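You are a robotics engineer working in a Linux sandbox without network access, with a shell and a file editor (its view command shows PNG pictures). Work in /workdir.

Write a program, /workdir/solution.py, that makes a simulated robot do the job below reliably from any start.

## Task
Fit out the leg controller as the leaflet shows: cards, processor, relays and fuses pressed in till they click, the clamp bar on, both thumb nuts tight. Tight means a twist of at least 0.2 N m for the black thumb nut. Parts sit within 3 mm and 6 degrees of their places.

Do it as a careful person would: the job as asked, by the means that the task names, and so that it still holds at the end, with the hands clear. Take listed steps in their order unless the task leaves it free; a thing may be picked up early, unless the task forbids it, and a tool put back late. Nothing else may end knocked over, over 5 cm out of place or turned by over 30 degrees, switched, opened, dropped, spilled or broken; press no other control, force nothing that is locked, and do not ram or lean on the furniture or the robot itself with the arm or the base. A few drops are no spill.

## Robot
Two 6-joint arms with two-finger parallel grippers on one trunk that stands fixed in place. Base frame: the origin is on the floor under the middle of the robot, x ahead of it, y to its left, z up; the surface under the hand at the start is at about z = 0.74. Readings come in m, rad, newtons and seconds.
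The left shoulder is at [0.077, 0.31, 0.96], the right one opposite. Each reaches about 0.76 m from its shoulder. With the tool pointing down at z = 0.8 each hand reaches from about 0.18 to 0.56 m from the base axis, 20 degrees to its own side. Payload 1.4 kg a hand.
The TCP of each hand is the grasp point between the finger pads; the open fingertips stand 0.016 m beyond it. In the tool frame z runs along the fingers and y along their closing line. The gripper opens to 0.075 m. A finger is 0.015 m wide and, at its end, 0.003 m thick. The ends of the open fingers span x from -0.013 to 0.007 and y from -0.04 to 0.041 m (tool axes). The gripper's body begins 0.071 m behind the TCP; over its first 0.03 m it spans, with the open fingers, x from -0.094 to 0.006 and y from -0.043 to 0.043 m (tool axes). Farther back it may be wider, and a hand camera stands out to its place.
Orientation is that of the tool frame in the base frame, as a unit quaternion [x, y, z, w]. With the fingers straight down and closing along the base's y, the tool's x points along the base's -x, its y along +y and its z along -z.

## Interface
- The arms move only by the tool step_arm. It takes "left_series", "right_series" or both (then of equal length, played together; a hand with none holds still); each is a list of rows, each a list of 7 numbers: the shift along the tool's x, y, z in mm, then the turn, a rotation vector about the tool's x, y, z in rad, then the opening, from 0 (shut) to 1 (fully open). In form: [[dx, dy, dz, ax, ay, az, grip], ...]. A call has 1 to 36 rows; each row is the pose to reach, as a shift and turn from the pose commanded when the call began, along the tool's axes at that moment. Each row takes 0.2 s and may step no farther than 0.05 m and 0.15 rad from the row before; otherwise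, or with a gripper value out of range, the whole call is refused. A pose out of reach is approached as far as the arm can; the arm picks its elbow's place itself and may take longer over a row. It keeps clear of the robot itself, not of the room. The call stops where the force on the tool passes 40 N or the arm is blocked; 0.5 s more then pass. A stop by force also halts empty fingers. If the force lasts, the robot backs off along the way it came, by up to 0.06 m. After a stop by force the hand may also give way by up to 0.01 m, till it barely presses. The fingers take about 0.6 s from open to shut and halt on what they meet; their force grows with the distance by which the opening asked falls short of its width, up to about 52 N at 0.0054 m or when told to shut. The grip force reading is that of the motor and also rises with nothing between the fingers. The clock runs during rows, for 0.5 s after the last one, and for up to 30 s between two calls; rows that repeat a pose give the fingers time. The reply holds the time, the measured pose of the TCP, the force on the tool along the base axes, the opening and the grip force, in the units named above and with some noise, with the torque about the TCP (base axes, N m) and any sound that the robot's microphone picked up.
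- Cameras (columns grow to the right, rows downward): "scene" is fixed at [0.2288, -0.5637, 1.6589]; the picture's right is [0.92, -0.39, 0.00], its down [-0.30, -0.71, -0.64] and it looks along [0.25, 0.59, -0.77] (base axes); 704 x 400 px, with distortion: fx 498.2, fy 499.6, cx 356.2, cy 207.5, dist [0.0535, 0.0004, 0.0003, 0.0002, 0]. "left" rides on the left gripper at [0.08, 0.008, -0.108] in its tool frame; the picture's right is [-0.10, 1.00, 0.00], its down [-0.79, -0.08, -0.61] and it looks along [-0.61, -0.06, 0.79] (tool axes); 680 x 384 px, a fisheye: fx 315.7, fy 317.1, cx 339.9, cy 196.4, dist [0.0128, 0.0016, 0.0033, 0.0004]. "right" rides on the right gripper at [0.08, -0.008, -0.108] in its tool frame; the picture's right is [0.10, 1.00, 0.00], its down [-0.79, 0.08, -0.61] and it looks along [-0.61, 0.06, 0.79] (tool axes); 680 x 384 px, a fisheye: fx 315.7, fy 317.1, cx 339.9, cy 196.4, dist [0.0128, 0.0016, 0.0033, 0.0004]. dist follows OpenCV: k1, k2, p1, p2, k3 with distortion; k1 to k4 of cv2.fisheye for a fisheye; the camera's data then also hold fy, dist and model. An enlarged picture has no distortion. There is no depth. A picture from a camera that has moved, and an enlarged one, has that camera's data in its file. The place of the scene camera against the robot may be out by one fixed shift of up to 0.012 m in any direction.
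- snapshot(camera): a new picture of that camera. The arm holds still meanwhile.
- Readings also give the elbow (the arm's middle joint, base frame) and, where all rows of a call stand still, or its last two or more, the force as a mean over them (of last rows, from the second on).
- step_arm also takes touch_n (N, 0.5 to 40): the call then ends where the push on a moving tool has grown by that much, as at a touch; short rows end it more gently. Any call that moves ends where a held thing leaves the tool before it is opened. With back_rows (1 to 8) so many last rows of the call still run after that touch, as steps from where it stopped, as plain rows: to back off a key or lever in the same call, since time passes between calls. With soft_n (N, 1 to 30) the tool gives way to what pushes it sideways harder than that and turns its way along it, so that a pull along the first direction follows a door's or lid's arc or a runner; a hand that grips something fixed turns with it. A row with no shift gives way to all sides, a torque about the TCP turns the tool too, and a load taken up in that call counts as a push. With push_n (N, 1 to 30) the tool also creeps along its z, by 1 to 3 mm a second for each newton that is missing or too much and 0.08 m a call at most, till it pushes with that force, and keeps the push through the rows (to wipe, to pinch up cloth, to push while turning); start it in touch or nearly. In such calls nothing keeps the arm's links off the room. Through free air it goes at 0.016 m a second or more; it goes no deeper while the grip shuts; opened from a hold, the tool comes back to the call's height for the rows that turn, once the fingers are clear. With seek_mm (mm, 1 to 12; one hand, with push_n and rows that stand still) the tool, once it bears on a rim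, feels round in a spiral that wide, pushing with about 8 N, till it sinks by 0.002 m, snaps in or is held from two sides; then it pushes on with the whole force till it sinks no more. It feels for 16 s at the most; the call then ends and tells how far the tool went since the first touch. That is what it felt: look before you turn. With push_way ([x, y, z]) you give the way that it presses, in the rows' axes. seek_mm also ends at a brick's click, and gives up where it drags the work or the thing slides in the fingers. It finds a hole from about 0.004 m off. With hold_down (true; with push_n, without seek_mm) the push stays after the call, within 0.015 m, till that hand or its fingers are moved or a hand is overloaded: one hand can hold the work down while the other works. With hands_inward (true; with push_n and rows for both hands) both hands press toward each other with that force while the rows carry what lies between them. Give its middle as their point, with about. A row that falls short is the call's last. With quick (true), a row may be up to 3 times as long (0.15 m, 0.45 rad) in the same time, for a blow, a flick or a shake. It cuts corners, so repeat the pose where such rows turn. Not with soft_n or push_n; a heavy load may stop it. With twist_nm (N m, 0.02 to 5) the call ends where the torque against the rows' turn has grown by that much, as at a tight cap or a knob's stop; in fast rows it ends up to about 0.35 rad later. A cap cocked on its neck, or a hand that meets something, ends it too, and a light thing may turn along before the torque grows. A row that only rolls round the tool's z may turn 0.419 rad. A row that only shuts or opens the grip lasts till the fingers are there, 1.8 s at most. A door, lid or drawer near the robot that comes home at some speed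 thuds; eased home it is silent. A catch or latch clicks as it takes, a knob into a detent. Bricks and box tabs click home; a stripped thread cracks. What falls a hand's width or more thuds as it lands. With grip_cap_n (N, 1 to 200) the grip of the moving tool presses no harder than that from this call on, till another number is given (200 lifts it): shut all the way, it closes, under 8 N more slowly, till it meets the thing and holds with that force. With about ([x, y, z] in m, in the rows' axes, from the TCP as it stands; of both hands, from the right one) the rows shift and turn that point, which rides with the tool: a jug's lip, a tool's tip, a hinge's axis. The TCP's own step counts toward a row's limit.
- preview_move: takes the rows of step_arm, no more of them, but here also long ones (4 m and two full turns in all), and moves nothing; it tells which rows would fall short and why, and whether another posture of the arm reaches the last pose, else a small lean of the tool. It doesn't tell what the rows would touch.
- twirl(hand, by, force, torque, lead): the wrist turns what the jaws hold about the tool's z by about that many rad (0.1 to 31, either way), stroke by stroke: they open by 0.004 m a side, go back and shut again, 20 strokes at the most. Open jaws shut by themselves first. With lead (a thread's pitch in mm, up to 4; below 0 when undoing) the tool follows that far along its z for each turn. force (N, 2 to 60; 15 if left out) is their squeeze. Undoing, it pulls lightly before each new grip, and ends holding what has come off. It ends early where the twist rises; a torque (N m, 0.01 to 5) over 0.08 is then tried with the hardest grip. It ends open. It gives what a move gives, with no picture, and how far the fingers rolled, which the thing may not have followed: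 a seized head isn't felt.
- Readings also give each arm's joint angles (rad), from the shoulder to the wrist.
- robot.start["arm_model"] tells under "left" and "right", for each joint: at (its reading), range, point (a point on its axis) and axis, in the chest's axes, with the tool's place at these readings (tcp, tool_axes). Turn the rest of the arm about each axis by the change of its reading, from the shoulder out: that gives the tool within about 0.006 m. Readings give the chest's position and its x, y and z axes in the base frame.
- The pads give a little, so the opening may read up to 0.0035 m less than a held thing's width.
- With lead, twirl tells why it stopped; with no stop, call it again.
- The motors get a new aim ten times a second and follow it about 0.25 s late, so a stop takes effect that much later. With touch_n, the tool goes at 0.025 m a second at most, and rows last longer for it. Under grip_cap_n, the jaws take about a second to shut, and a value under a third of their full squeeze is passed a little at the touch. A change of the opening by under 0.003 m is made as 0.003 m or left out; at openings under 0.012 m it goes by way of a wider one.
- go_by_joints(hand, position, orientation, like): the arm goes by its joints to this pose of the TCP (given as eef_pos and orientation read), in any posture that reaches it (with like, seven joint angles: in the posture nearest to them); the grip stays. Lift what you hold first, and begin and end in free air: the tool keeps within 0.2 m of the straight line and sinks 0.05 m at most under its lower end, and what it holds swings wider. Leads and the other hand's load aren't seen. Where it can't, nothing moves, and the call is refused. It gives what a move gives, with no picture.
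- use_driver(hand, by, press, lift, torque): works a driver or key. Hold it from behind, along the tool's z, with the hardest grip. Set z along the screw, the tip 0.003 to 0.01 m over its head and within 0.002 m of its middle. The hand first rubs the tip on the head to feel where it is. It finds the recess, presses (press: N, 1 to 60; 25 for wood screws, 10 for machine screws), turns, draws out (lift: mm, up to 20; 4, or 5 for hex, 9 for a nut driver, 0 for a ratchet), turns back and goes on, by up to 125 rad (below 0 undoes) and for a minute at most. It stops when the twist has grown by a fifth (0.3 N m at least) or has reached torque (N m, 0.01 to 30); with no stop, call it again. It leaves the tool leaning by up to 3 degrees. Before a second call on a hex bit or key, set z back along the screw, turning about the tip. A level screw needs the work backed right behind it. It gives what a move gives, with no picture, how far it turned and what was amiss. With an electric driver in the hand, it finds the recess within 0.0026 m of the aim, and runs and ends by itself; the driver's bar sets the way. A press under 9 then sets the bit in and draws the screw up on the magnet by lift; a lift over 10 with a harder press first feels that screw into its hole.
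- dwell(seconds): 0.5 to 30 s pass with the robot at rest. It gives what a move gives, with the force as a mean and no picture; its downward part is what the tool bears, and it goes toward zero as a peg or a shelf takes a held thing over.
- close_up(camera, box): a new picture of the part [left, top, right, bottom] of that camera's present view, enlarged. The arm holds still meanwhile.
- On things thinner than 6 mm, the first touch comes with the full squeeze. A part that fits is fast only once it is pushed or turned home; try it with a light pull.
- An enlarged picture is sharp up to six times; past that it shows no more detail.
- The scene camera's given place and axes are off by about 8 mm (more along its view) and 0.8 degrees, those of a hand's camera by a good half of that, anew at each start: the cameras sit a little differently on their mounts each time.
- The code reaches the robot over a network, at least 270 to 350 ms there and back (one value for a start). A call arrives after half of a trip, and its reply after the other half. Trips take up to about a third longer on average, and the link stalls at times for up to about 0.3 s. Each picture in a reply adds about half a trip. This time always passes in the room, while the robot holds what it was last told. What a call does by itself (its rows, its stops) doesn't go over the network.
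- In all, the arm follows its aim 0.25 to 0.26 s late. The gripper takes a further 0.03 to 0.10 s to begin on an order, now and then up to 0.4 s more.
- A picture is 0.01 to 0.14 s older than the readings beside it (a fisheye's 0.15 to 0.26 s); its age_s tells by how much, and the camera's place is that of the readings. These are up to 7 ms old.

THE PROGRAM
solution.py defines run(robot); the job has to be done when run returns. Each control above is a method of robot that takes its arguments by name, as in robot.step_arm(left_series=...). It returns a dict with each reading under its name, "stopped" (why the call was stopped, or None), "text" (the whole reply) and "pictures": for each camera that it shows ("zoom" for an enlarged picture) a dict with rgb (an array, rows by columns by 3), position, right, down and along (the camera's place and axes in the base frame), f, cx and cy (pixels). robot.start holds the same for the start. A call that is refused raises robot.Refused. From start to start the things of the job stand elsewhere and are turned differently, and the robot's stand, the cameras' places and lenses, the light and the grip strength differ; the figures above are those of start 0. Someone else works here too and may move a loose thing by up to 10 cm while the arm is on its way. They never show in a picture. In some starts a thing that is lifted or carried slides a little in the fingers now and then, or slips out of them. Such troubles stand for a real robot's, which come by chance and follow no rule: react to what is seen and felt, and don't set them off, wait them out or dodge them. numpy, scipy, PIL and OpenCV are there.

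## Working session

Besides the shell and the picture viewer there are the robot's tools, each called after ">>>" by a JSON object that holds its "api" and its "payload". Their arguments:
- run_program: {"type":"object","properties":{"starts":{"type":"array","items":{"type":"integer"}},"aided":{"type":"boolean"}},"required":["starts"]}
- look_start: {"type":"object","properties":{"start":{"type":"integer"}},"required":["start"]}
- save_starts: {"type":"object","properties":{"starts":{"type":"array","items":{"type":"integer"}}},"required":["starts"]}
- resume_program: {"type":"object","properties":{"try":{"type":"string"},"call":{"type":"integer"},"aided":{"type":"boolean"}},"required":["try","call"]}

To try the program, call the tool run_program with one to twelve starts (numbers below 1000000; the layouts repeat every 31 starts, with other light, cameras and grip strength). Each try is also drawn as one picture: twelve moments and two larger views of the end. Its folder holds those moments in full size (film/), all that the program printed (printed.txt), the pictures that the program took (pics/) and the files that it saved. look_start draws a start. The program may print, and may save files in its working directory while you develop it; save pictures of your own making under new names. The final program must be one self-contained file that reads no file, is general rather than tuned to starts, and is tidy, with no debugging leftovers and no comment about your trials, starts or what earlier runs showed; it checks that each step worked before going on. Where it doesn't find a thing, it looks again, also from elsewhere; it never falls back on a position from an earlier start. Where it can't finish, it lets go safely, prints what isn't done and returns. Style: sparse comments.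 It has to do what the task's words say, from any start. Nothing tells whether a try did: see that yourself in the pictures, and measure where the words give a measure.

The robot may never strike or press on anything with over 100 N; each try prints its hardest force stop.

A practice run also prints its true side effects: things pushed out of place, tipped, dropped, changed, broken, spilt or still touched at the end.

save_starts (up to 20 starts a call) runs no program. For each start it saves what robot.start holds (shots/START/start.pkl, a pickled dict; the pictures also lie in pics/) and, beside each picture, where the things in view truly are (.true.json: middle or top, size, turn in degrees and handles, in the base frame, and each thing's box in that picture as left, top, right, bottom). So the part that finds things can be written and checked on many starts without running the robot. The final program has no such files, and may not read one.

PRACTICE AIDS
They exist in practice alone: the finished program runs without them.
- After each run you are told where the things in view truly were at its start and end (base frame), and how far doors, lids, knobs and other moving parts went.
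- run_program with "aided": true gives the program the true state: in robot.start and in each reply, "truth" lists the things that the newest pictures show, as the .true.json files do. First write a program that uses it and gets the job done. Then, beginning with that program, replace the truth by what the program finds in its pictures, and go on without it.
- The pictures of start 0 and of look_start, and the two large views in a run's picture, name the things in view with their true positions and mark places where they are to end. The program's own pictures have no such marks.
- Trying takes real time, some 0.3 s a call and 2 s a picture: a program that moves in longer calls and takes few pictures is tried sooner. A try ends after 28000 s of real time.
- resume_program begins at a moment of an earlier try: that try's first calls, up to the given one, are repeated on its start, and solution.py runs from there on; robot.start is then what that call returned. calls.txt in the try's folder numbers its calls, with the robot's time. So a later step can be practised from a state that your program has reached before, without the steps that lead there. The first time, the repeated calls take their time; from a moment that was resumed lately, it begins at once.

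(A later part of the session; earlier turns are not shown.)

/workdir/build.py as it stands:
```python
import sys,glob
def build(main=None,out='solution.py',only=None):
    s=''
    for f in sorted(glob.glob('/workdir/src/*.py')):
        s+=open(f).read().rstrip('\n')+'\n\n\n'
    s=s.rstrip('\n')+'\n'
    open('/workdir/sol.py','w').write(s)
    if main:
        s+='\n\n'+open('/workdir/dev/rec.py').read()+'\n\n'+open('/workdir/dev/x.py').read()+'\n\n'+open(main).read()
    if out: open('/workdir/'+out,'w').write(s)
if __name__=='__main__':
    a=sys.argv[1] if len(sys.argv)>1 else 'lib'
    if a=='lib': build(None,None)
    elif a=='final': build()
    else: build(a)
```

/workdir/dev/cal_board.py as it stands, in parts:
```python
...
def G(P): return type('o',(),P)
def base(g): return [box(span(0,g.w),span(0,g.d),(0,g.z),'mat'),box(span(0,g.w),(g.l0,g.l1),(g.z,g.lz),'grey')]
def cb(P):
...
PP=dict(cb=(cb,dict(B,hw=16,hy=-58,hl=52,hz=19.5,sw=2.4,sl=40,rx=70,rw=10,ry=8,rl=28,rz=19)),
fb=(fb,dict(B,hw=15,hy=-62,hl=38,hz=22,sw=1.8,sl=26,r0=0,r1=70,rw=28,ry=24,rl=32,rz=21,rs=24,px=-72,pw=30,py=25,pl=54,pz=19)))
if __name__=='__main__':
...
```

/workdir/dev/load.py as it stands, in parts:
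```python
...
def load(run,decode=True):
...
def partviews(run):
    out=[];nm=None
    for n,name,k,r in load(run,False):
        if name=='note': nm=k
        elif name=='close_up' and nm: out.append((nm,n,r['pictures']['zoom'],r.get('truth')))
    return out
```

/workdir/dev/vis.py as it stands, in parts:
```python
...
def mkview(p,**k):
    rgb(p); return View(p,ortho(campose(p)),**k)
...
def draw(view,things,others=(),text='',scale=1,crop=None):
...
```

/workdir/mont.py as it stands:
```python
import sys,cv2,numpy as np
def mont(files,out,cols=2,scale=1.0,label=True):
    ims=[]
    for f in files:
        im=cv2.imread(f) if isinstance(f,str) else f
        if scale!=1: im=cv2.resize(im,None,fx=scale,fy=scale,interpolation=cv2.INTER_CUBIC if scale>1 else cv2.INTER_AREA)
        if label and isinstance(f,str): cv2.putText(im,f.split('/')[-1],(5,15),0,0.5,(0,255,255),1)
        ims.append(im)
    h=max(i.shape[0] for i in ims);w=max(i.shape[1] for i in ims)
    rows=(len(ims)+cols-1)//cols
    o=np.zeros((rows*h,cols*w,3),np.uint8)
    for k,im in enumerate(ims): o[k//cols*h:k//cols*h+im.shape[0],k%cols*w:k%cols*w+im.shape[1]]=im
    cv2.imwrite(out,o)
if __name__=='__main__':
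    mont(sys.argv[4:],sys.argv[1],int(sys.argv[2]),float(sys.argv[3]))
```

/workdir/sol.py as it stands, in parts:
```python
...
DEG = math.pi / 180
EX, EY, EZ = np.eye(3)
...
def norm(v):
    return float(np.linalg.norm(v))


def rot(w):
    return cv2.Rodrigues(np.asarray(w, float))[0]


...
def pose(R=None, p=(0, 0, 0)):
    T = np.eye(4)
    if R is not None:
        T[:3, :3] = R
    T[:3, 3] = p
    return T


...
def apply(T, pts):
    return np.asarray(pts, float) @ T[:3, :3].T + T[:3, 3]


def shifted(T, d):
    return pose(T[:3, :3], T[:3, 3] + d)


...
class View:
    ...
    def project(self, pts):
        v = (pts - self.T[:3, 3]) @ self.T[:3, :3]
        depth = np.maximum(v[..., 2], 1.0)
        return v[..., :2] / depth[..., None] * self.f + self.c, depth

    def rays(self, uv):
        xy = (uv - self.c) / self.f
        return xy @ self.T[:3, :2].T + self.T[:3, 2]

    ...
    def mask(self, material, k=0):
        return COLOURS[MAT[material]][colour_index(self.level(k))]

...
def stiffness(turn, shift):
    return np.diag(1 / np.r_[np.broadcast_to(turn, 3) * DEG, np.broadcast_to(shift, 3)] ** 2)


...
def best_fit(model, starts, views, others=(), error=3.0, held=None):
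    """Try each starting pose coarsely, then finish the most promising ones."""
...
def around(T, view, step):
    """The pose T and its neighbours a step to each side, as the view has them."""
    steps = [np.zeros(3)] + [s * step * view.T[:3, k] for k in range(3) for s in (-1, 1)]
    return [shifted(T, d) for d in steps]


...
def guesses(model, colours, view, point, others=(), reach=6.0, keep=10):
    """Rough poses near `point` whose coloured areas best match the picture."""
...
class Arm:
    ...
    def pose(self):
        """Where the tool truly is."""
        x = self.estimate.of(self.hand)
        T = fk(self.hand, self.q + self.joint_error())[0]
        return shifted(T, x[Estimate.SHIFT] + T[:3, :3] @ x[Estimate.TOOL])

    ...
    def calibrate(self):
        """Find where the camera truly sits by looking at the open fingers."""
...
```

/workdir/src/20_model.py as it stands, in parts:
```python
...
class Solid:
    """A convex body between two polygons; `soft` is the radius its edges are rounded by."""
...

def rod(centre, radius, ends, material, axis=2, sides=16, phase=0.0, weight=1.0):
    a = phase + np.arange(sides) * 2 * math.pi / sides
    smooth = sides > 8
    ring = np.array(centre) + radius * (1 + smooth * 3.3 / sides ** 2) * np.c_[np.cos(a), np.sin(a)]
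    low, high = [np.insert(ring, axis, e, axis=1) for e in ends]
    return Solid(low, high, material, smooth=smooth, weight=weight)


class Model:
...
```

View /workdir/tmp/a.png

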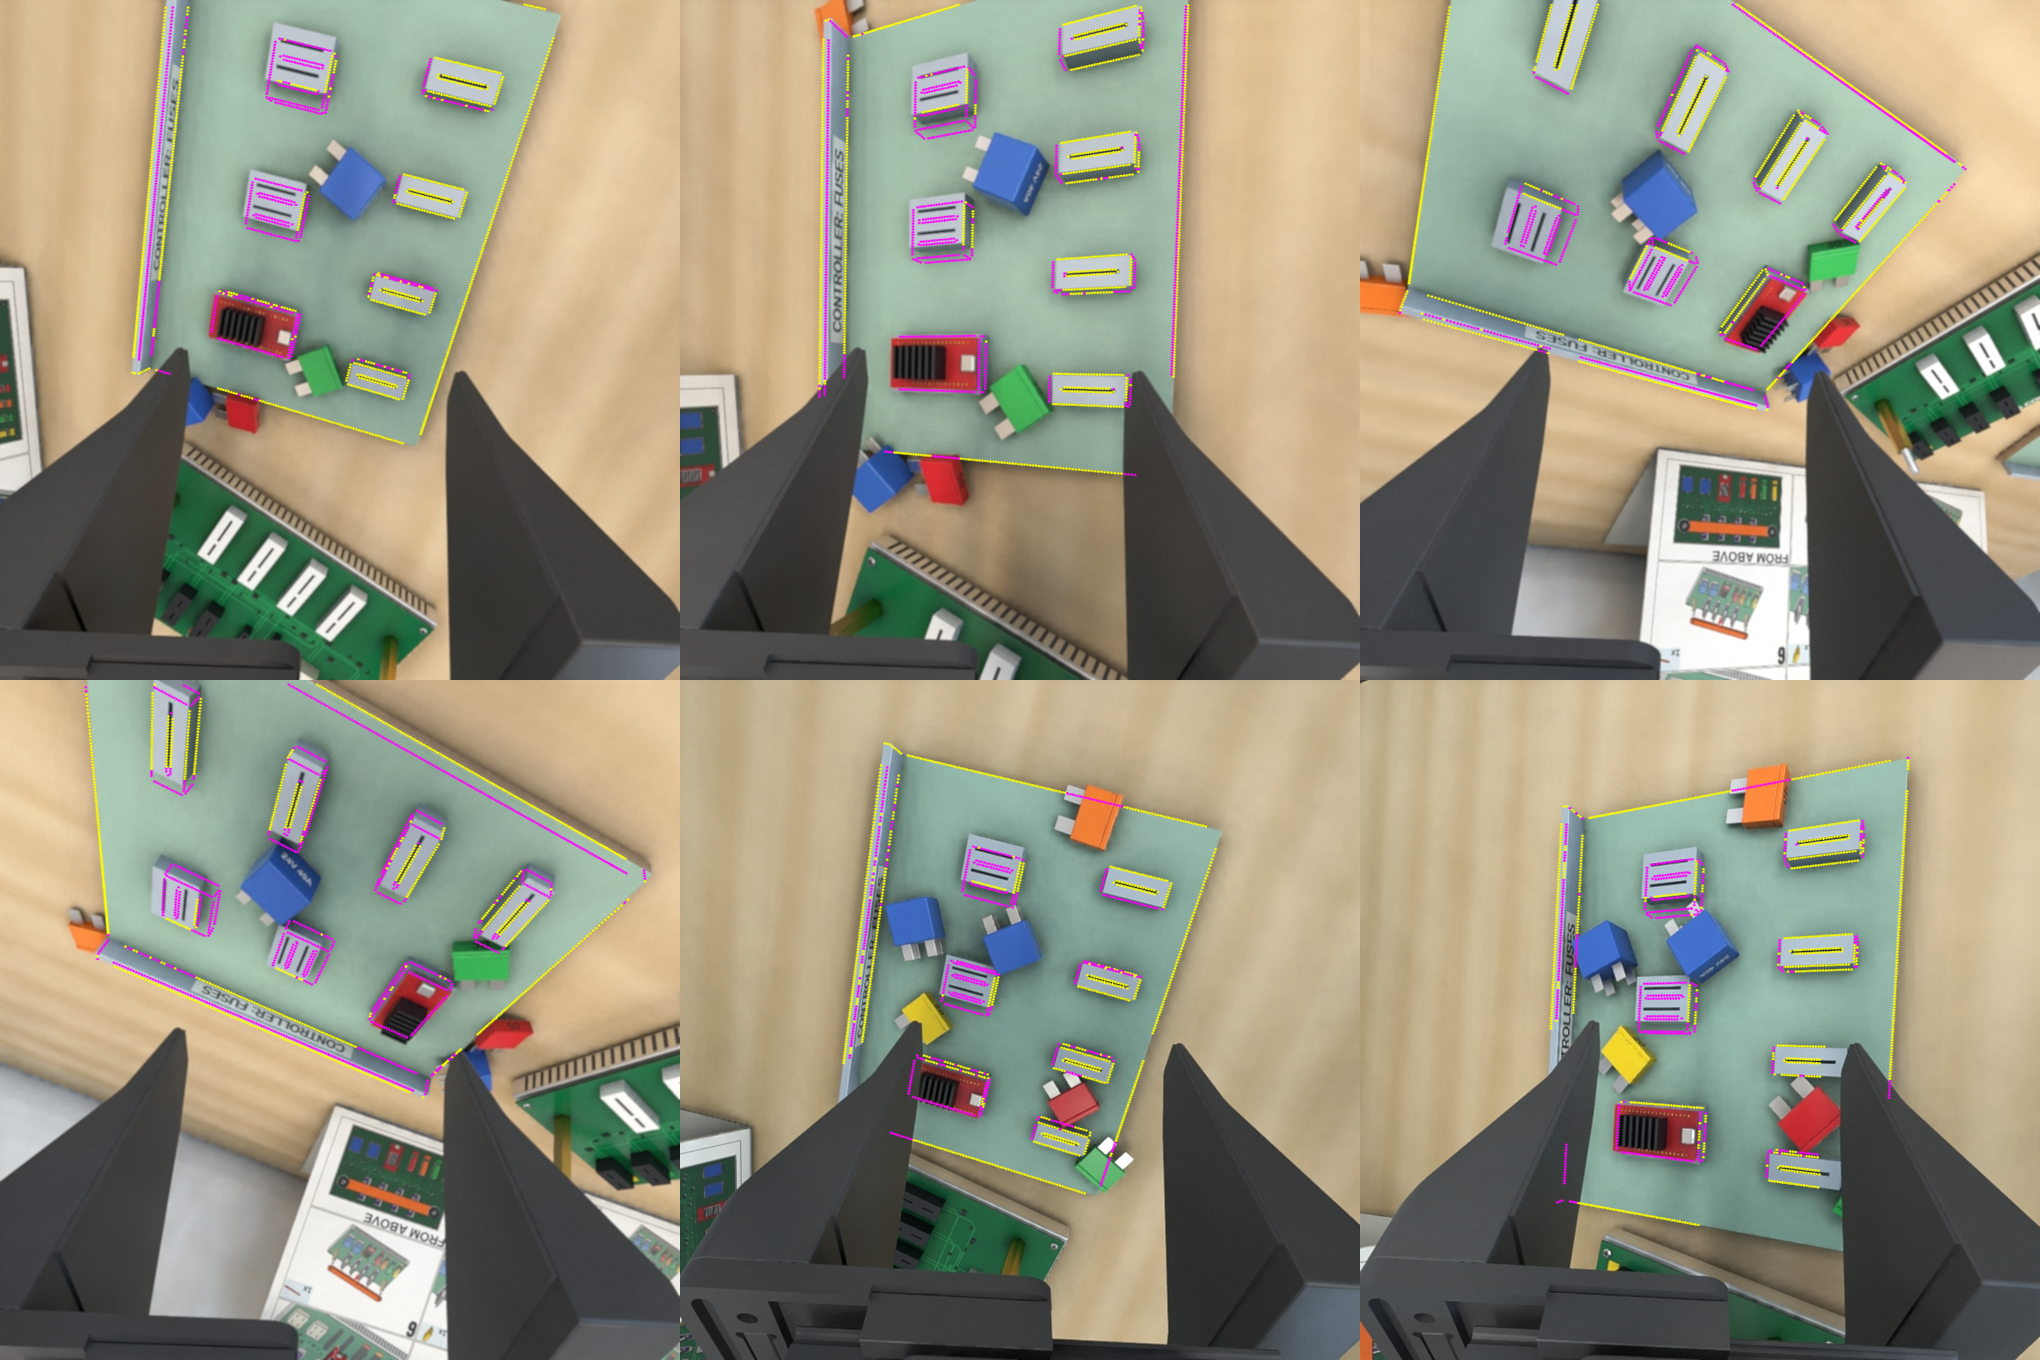

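```bash
cd /workdir; export OMP_NUM_THREADS=1 OPENBLAS_NUM_THREADS=1; sed -i "s/def base(g): return \[box(span(0,g.w),span(0,g.d),(0,g.z),'mat'),/def base(g): return [box(span(0,g.w),span(0,g.d),(g.z-.1,g.z),'mat'),box(span(0,g.w),span(0,g.d),(0,g.z-.1),'metal',weight=0),/; s/r0=0,r1=70/r0=4,r1=76/; s/l0=96/l0=95/" dev/cal_board.py; python3 -m dev.cal_board fb 8;python3 -m dev.cal_board fb 4; cp tmp/a.png tmp/b.png; python3 -m dev.cal_board cb 8; python3 -m dev.cal_board cb 4; python3 mont.py tmp/a.png 1 0.7 tmp/a.png tmp/b.png
```

```text
{'name': 'fuse and relay board', 'centre': [0.53, -0.23, 0.753], 'size': [0.25, 0.2, 0.027], 'yaw': -90.0, 'tilt': 0, 'foot_top_z': [0.74, 0.767]}
0.5412593171355724 [-3.02 11.   15.36] [ 0.87 -1.87  1.97]
0.5064428844931144 [-9.66  9.36 20.26] [ 0.46 -2.08  2.55]
0.5440285416430385 [13.73  3.    5.61] [ 0.44 -2.75  1.28]
0.5119100502472026 [ 9.27  2.19 13.58] [ 0.6  -2.83  0.98]
{'name': 'fuse and relay board', 'centre': [0.53, -0.18, 0.753], 'size': [0.25, 0.2, 0.027], 'yaw': -90.0, 'tilt': 0, 'foot_top_z': [0.74, 0.767]}
0.6139043099525152 [-9.83 -5.63 -1.17] [-0.22  0.45  2.23]
0.5557228495643666 [-10.38  -8.85  -3.52] [-1.03  0.72  1.9 ]
0.5769206362165434 [-9.37  1.97  2.8 ] [ 1.15 -0.03  2.25]
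0.5874935465860897 [-13.58   1.92   2.24] [ 0.8  -0.14  2.32]
0 [0.61 0.36] 2.2148503240055746
3 [0.59 0.21] 0.5307145096117204
6 [0.6  0.21] 0.15502322262538687
9 [0.6  0.21] 0.031284206993387347
11 [0.59 0.21] 0.01667120448047058
d=200.99?, l0=95.50?, l1=101.36?, lz=24.73, p=56.12, hw=14.15, hy=-62.33?, hl=36.11, hz=23.33, sw=1.59, sl=25.56, r0=4.99, r1=77.16, rw=26.22, ry=24.78?, rl=34.30, rz=22.04, rs=23.55?, px=-72.03, pw=31.99?, py=24.72?, pl=56.19?, pz=19.32?
{'name': 'fuse and relay board', 'centre': [0.53, -0.23, 0.753], 'size': [0.25, 0.2, 0.027], 'yaw': -90.0, 'tilt': 0, 'foot_top_z': [0.74, 0.767]}
0.701128896330311 [-3.24 11.36 14.51] [ 0.82 -1.8   2.04]
0.6950824411779865 [-9.9  10.11 19.69] [ 0.93 -1.86  2.69]
0.7188077397958426 [13.7   3.7   5.27] [ 0.82 -2.69  1.32]
0.661783633875107 [ 9.17  3.42 13.37] [ 1.32 -2.79  1.01]
{'name': 'fuse and relay board', 'centre': [0.53, -0.18, 0.753], 'size': [0.25, 0.2, 0.027], 'yaw': -90.0, 'tilt': 0, 'foot_top_z': [0.74, 0.767]}
0.743129293551851 [-9.98 -5.53 -1.66] [-0.15  0.32  2.31]
0.7313672245175232 [-10.58  -8.24  -4.15] [-0.68  0.4   1.97]
0.7065202705649135 [-9.67  2.68  2.33] [1.89 0.07 2.27]
0.7222391238135781 [-13.66   3.12   1.96] [ 1.48 -0.15  2.34]
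0 [0.59 0.22] 0.0781019437949206
3 [0.6  0.21] 0.05583008763770312
6 [0.6  0.21] 0.10014348048267259
9 [0.6  0.21] 0.07717826662942479
11 [0.59 0.21] 0.11726016209383781
d=201.03?, l0=95.49?, l1=101.36?, lz=24.72, p=56.11, hw=14.15, hy=-62.35?, hl=36.11, hz=23.33, sw=1.59, sl=25.56, r0=4.99, r1=77.16, rw=26.22, ry=24.77?, rl=34.30, rz=22.04, rs=23.56?, px=-72.03, pw=31.99?, py=24.85?, pl=56.51?, pz=19.37?
{'name': 'motor card board', 'centre': [0.514, 0.329, 0.753], 'size': [0.25, 0.2, 0.027], 'yaw': -83.0, 'tilt': 0, 'foot_top_z': [0.74, 0.767]}
0.5063137137661515 [-1.13  2.13 -0.06] [1.18 0.22 0.24]
0.47100951281684134 [-4.03 -0.2  -0.37] [-0.2   0.12  0.35]
0.49548897052076074 [-3.29 -2.01  2.42] [-0.76  0.13  0.26]
0.4485980139743998 [-4.01 -2.63 -1.44] [-0.56  0.05  0.52]
{'name': 'motor card board', 'centre': [0.526, 0.382, 0.753], 'size': [0.25, 0.2, 0.027], 'yaw': -90.0, 'tilt': 0, 'foot_top_z': [0.74, 0.767]}
0.5526039082064774 [ 5.78 -4.8  -6.95] [-1.12 -0.39 -2.63]
0.4662550129283187 [ 8.34  0.99 -2.02] [ 0.01 -0.28 -2.58]
0.47643648276593886 [ 3.22 -1.53 -5.39] [-2.96 -0.16 -2.23]
0.4790050982357586 [ 5.39  3.25 -2.66] [-0.48  0.31 -2.67]
0 [0.48 0.48] 1.9863058287949935
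3 [0.46 0.24] 0.06086919868932446
6 [0.46 0.23] 0.033105017107813633
9 [0.46 0.23] 0.02932866474466878
11 [0.46 0.23] 0.07916666255223599
d=200.95?, l0=95.71?, l1=101.67?, lz=24.50, p=56.15, hw=17.09, hy=-58.39?, hl=50.07, hz=20.23, sw=2.13, sl=39.60?, rx=66.92?, rw=10.91?, ry=7.96?, rl=29.84?, rz=17.96?
{'name': 'motor card board', 'centre': [0.514, 0.329, 0.753], 'size': [0.25, 0.2, 0.027], 'yaw': -83.0, 'tilt': 0, 'foot_top_z': [0.74, 0.767]}
0.5469259520311331 [-1.2   2.57 -0.5 ] [-0.35 -0.13  0.13]
0.550203619651523 [-3.97  0.25 -0.37] [-0.34  0.11  0.41]
0.5814649002383664 [-3.16 -1.37  1.86] [-0.2   0.15  0.31]
0.43548528989908863 [-4.34 -3.04 -2.29] [-1.8   0.06  0.67]
{'name': 'motor card board', 'centre': [0.526, 0.382, 0.753], 'size': [0.25, 0.2, 0.027], 'yaw': -90.0, 'tilt': 0, 'foot_top_z': [0.74, 0.767]}
0.5979746050461504 [ 5.66 -4.32 -6.98] [-2.8  -0.46 -2.71]
0.5579888613290689 [ 8.1   1.64 -2.07] [-0.03 -0.61 -2.73]
0.5688553172076073 [ 3.25 -0.92 -5.49] [-2.75 -0.19 -2.27]
0.5331920557576734 [ 5.4   4.01 -2.36] [-0.06  0.17 -2.76]
0 [0.45 0.27] 0.25528330384899256
3 [0.45 0.25] 0.1318592782667847
6 [0.45 0.25] 0.045233466433220106
9 [0.45 0.25] 0.05938477676349409
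11 [0.45 0.25] 0.05337046930359949
d=200.79?, l0=95.44?, l1=101.39?, lz=24.47, p=56.14, hw=17.09, hy=-58.27?, hl=50.08, hz=20.18, sw=2.14, sl=39.64?, rx=66.94?, rw=11.03?, ry=8.06?, rl=29.87?, rz=17.82?
```

View /workdir/tmp/a.png

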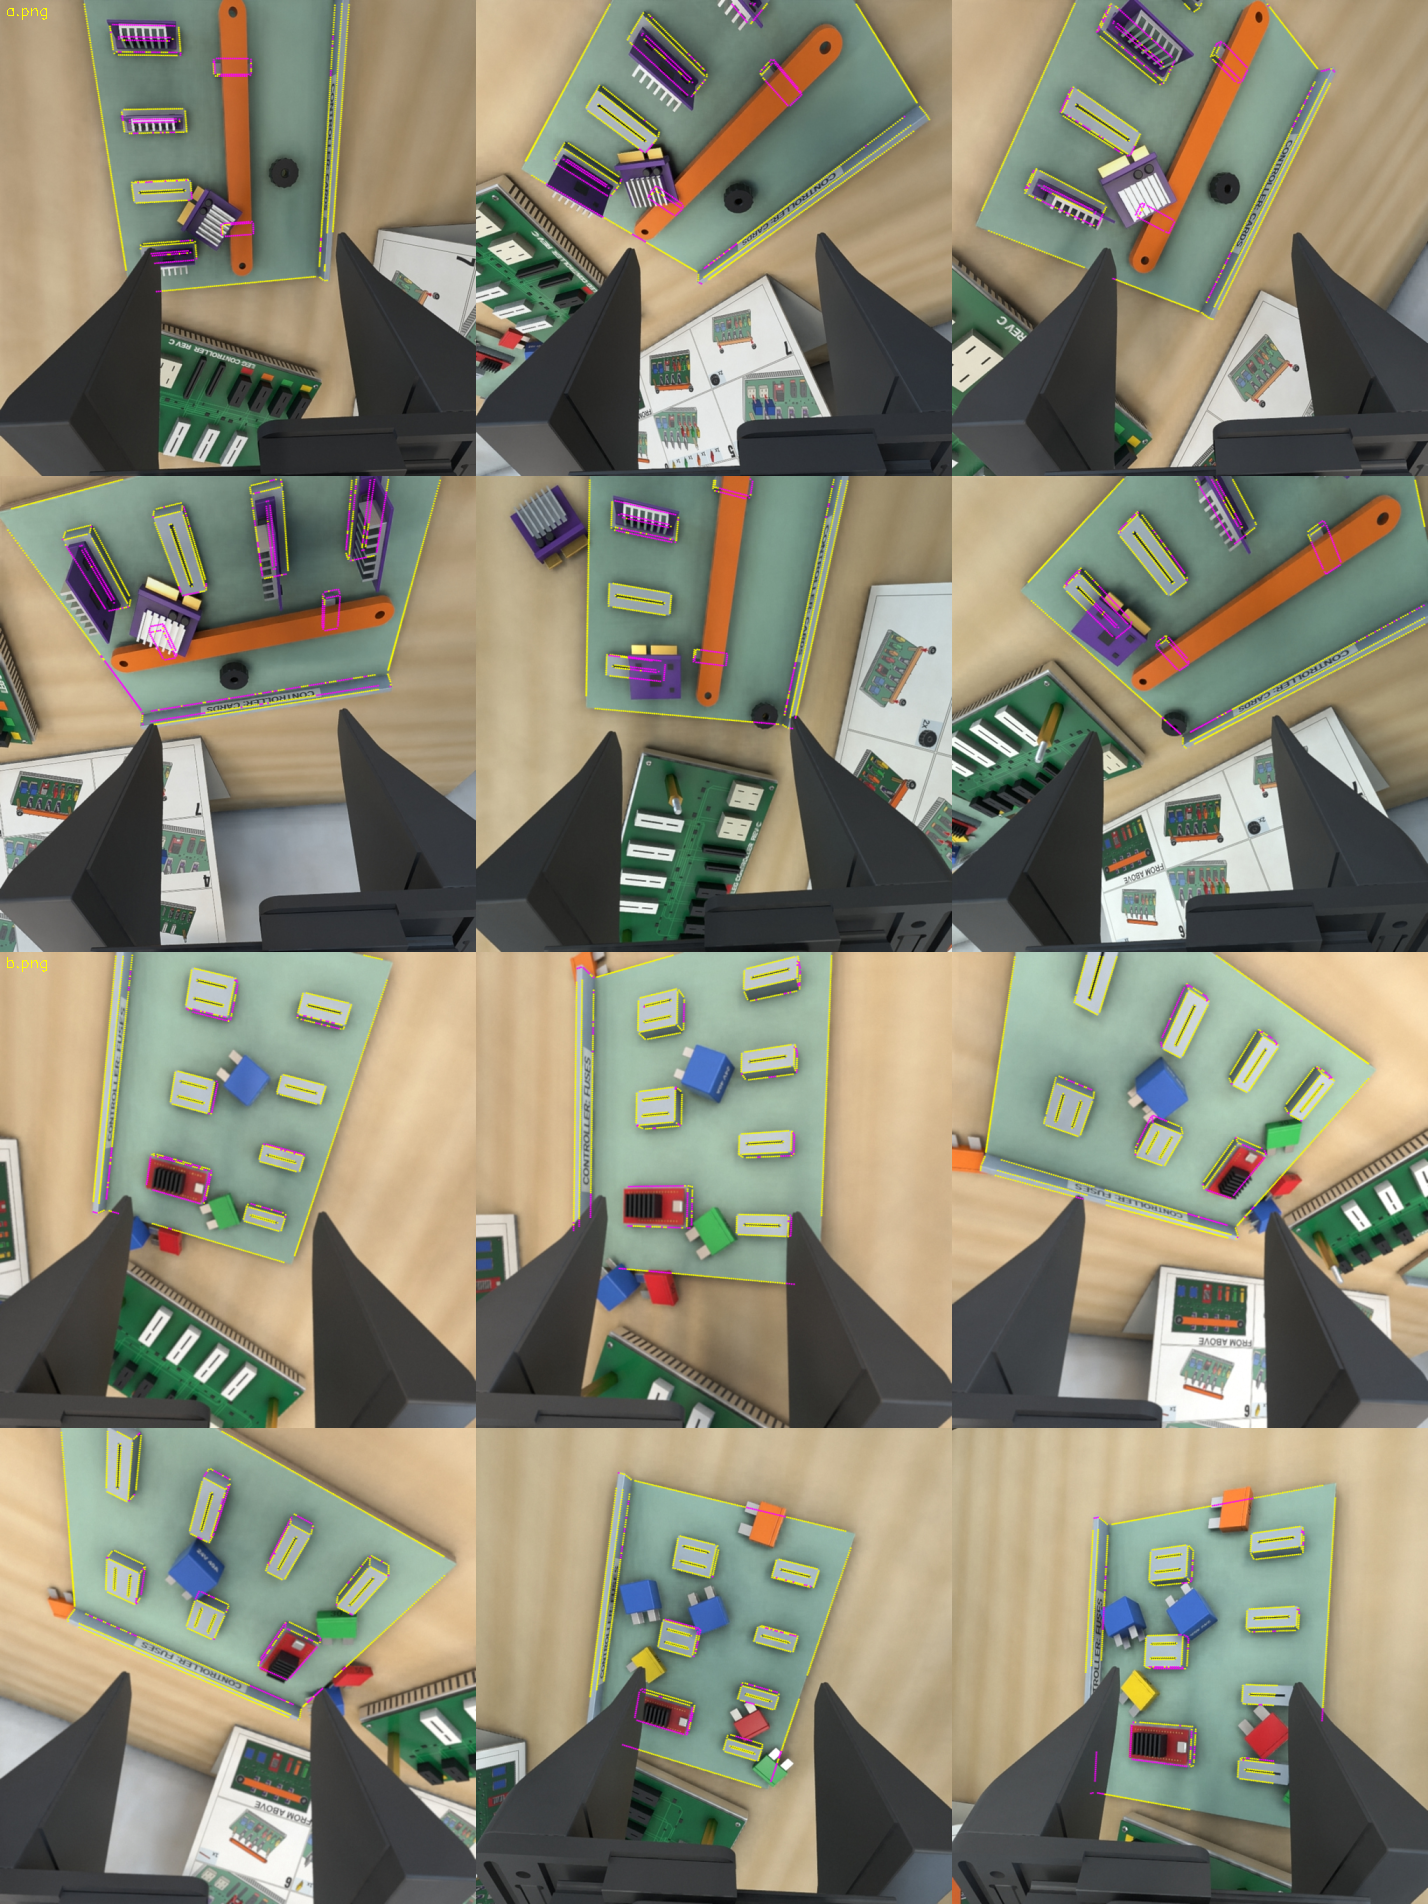

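```bash
cd /workdir; export OMP_NUM_THREADS=1 OPENBLAS_NUM_THREADS=1; python3 - <<'E'
import re
s=open('src/20_model.py').read()
s=s.replace('''def rod(centre, radius, ends, material, axis=2, sides=16, phase=0.0, weight=1.0):
    a = phase + np.arange(sides) * 2 * math.pi / sides
    smooth = sides > 8
    ring = np.array(centre) + radius * (1 + smooth * 3.3 / sides ** 2) * np.c_[np.cos(a), np.sin(a)]
    low, high = [np.insert(ring, axis, e, axis=1) for e in ends]
''','''def rod(centre, radius, ends, material, axis=2, sides=16, weight=1.0):
    a = np.arange(sides) * 2 * math.pi / sides
    smooth = sides > 8
    ring = (1 + smooth * 3.3 / sides ** 2) * np.c_[np.cos(a), np.sin(a)]
    low, high = [np.insert(centre + r * ring, axis, e, axis=1) for r, e in zip(np.broadcast_to(radius, 2), ends)]
''')
open('src/20_model.py','w').write(s)
E
python3 build.py; cat > dev/cal_nut.py <<'E'
from dev.vis import *
def G(P): return type('o',(),P)
def nut(P):
    g=G(P)
    S=[rod((0,0),g.r,(g.z0,g.z1),'black',sides=20),rod((0,0),(g.r,g.rt),(g.z1,g.top),'black',sides=20),rod((0,0),g.br,(0,g.z0),'gold'),rod((0,0),g.hr,(g.top-g.hd,g.top+.02),'slot',sides=12),rod((0,0),g.hb,(-.02,.02),'slot',sides=12)]
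    return Model(S)
def bar(P):
    g=G(P); a=np.linspace(-1,1,9)*math.pi/2
    end=np.c_[g.l-g.w+g.w*np.cos(a),g.w*np.sin(a)]; ring=np.vstack([end,-end])
    return Model([Solid(np.c_[ring,np.zeros(18)],np.c_[ring,np.full(18,g.t)],'orange',smooth=True)]+[rod((s*g.hx,0),g.hr,(g.t-.02,g.t+.02),'slot',sides=12) for s in(-1,1)])
PP=dict(nut=(nut,dict(r=12.6,rt=11.8,z0=5,z1=14.2,top=15,br=7.2,hr=3.3,hb=3.3,hd=.02),['top','hd']),bar=(bar,dict(l=110,w=10,t=8,hx=100,hr=3.5),['l']))
kind=sys.argv[1];build,P,fixed=PP[kind];m=build(P);items=[]
for run in ['005_start0','005_start18','006_start8','006_start12']:
    tr=load(run,False)
    truth=tr[0][3]['truth'] if run<'006' else [r for n,name,k,r in tr if name=='snapshot'][0]['truth']
    for nm,n,p,_ in partviews(run):
        if kind not in nm: continue
        t=truth[int(''.join(x for x in nm if x.isdigit()))];v=mkview(p);pt=np.array(t['centre'])*1000;uv,z=v.project(pt)
        if kind=='nut':
            if n in(124,65) and run!='005_start18' and run!='006_start8': continue
            mk=cv2.morphologyEx(np.uint8(v.mask('black')>.5),cv2.MORPH_CLOSE,np.ones((15,15)))
            N,lb,st,ce=cv2.connectedComponentsWithStats(mk);ok=[i for i in range(1,N) if st[i,4]>2000]
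            i=min(ok,key=lambda i:norm(ce[i]-uv)); pt=v.T[:3,3]+v.rays(st[i,:2]+st[i,2:4]/2)*z
            if t['tilt']==0: f=best_fit(m,around(pose(None,pt-m.centre),v,2),[v],held=stiffness(1.5,10))
            else: f=best_fit(m,guesses(m,['black','gold'],v,pt,reach=6),[v],error=4)
        else:
            T=pose(rot(EZ*t['yaw']*DEG),pt-[0,0,4]); f=best_fit(m,[shifted(T,[x,y,0]) for x in(-12,0,12) for y in(-12,0,12)],[v],error=10,held=stiffness(2,12))
        print(run,n,t['tilt'],round(f.quality,2),math.acos(f.T[2,2])/DEG)
        if f.quality>.4: items.append([v,f.T,[]])
calibrate(build,P,items,free=[k for k in P if k not in fixed],iters=8,error0=5)
m=build(P); ims=[]
for v,T,_ in items[:12]:
    uv,z=v.project(apply(T,m.centre)); h=min(m.radius*v.f/z,340)
    ims.append(draw(v,[(m,T)],scale=200/h,crop=[*(uv-h),*(uv+h)]))
mont(ims,'tmp/a.png',4)
E
python3 -m dev.cal_nut bar;  python3 -m dev.cal_nut nut
```

```text
005_start0 68 0 0.82 2.4828407797384227
005_start0 70 0 0.65 18.792458244383067
005_start0 72 0 0.74 5.891925696699263
005_start18 65 0 0.92 1.4682928228552417
005_start18 67 0 0.71 2.0405776248216076
005_start18 69 0 0.69 3.166704494358491
006_start8 21 0 0.82 0.8346067510527715
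006_start8 23 0 0.69 2.064047536347559
006_start8 25 0 0.58 0.9568154303747138
006_start8 27 0 0.61 17.827359140057307
006_start12 21 0 0.88 0.7645605433632714
006_start12 23 0 0.63 0.9100915155749595
006_start12 25 0 0.68 9.522390988126
006_start12 27 0 0.76 0.6419423989221499
0 [0.66 0.16] 0.5936660315729739
3 [0.7  0.16] 0.4155268684953054
6 [0.68 0.16] 0.022172157762551964
7 [0.7  0.14] 0.43107435316352183
w=9.77, t=9.44?, hx=99.94, hr=3.30
005_start0 126 0 0.07 0.6336437880003799
005_start0 128 0 0.03 0.09417414071252163
005_start0 130 0 0.03 1.511460492114642
005_start18 133 24 0.06 136.050407836925
005_start18 135 0 0.45 6.612005359484311
005_start18 137 0 0.04 1.7859478278458596
006_start8 57 90 0.15 105.34746449613428
006_start8 59 90 0.64 89.06922807890449
006_start8 61 90 0.62 89.48651819474945
006_start8 63 0 0.06 0.7209047506059876
006_start8 65 0 0.05 1.7598130025209768
006_start8 67 0 0.07 0.8167675624638675
006_start8 69 0 0.48 3.7632196157758835
006_start12 63 0 0.03 0.4109033786211963
0 [0.4  0.46] 0.5004586361591368
3 [0.41 0.4 ] 0.0908896006216931
6 [0.41 0.39] 0.05812204758766067
7 [0.41 0.4 ] 0.0754354754801118
r=12.70, rt=12.36, z0=5.04, z1=14.36, br=7.34, hr=3.27, hb=3.86
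```

View /workdir/tmp/a.png

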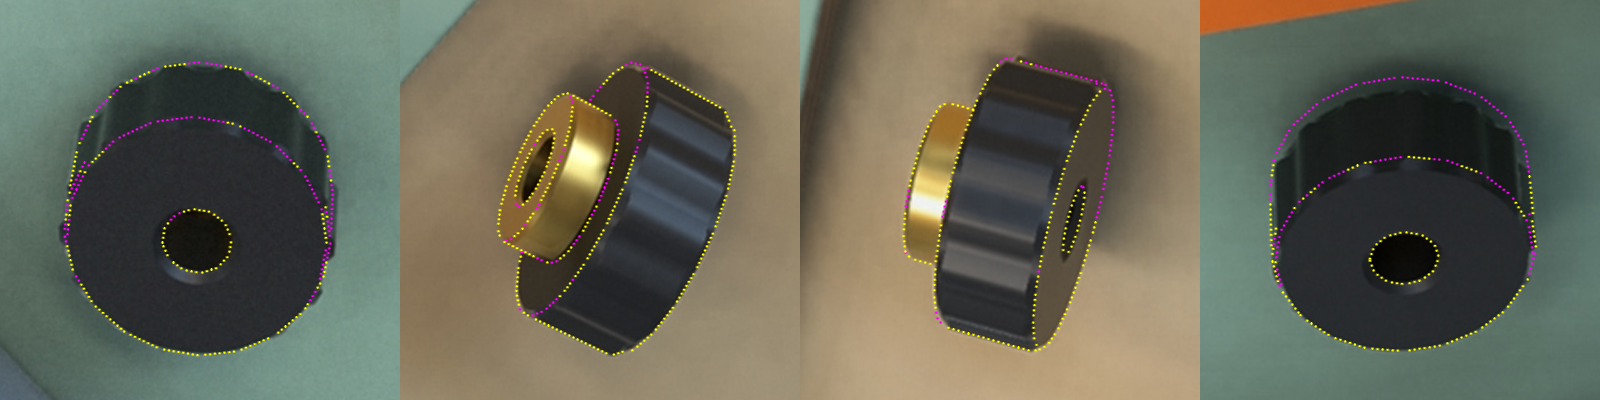

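```bash
cd /workdir; export OMP_NUM_THREADS=1 OPENBLAS_NUM_THREADS=1; sed -i 's/if f.quality>.4: items/if f.quality>-.4: items/; s/^calibrate(/if len(sys.argv)>2: calibrate(/' dev/cal_nut.py; sed -i 's/h=min(m.radius\*v.f\/z,340)/h=min(1.5*m.radius*v.f\/z,340)/' dev/cal_nut.py; python3 -m dev.cal_nut nut >/dev/null
```

```text
(no output)
```

View /workdir/tmp/a.png

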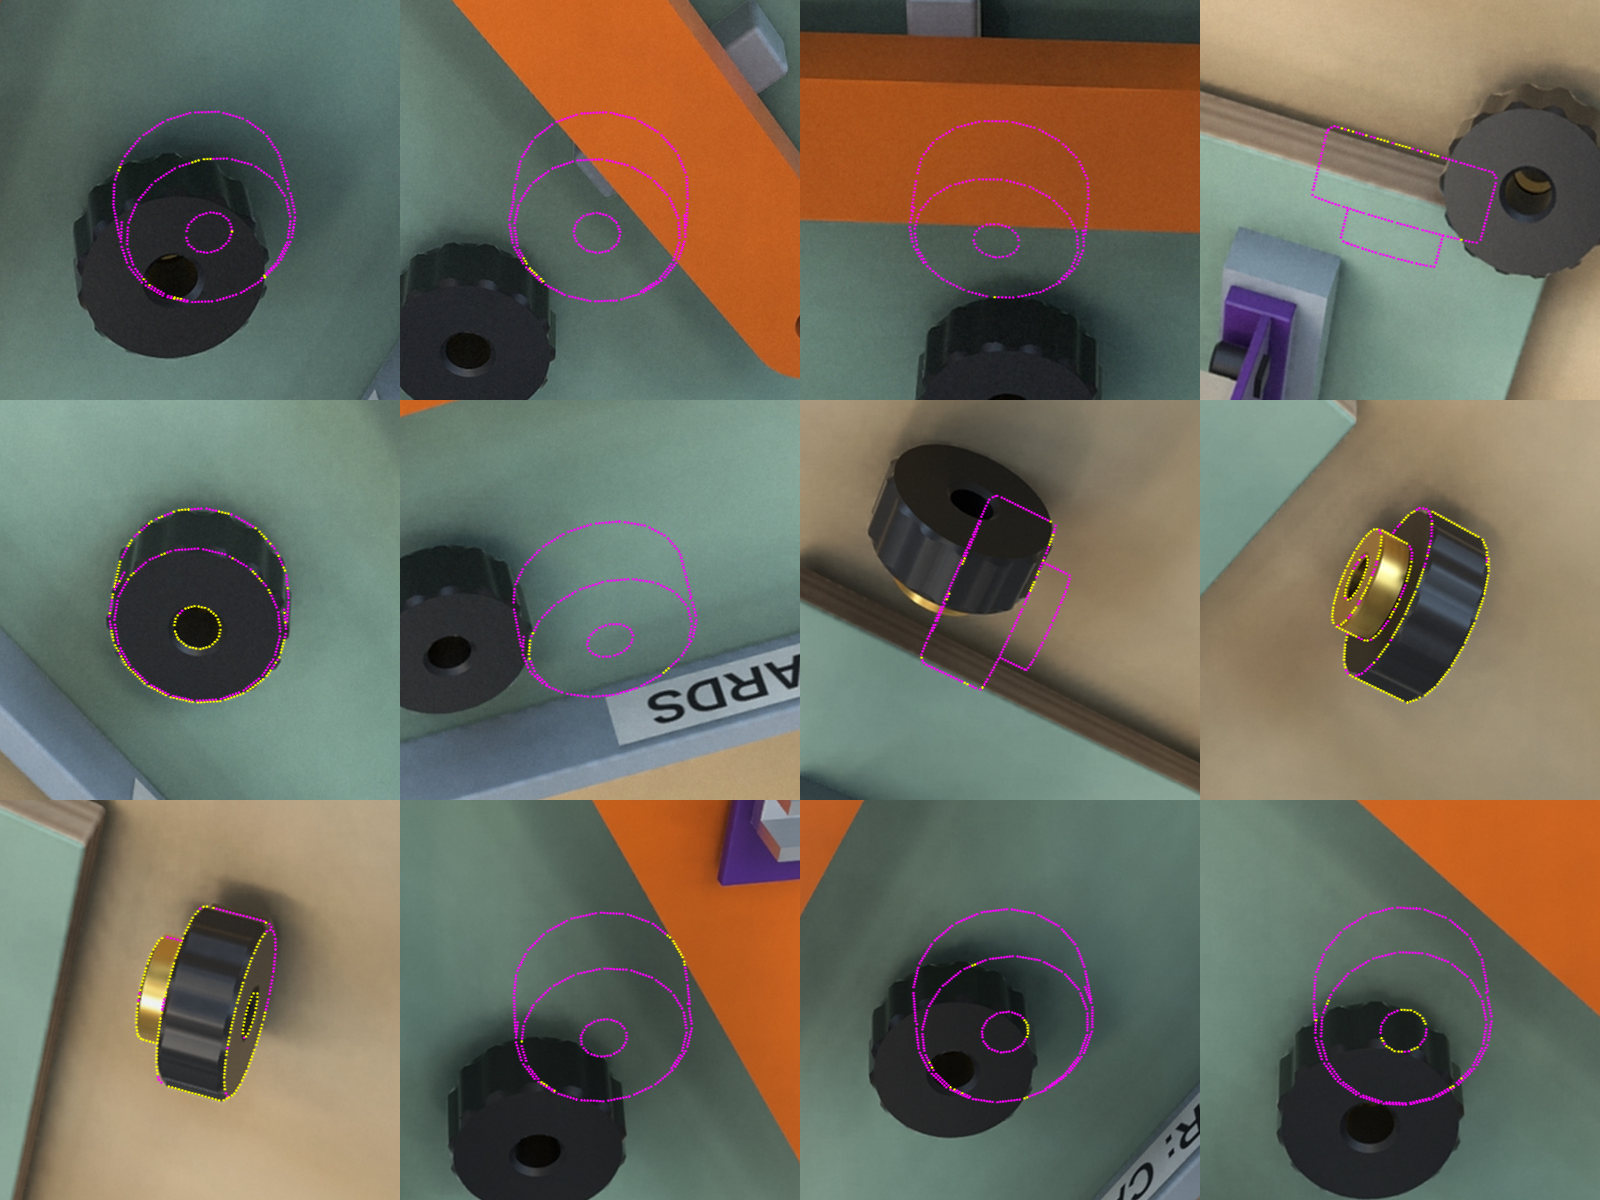

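```bash
cd /workdir; python3 - <<'E'
import json,glob
from dev.load import *
for s in range(31):
    for f in glob.glob(f'shots/{s}/pics/*.true.json'):
        for t in json.load(open(f))['things']:
            if 'leaf' in t['name']: print(s,t)
for run in ['005_start0','005_start18','006_start8','006_start12']:
    print(run,[t for n,name,k,r in load(run,False) for t in r.get('truth') or [] if 'leaf' in t['name']][:1])
E
python3 mont.py tmp/a.png 4 0.7 $(for s in 1 3 4 7 10 14 15 16 20 25 27 29; do echo shots/$s/pics/000_scene.png; done)
```

```text
005_start0 []
005_start18 []
006_start8 []
006_start12 []
```

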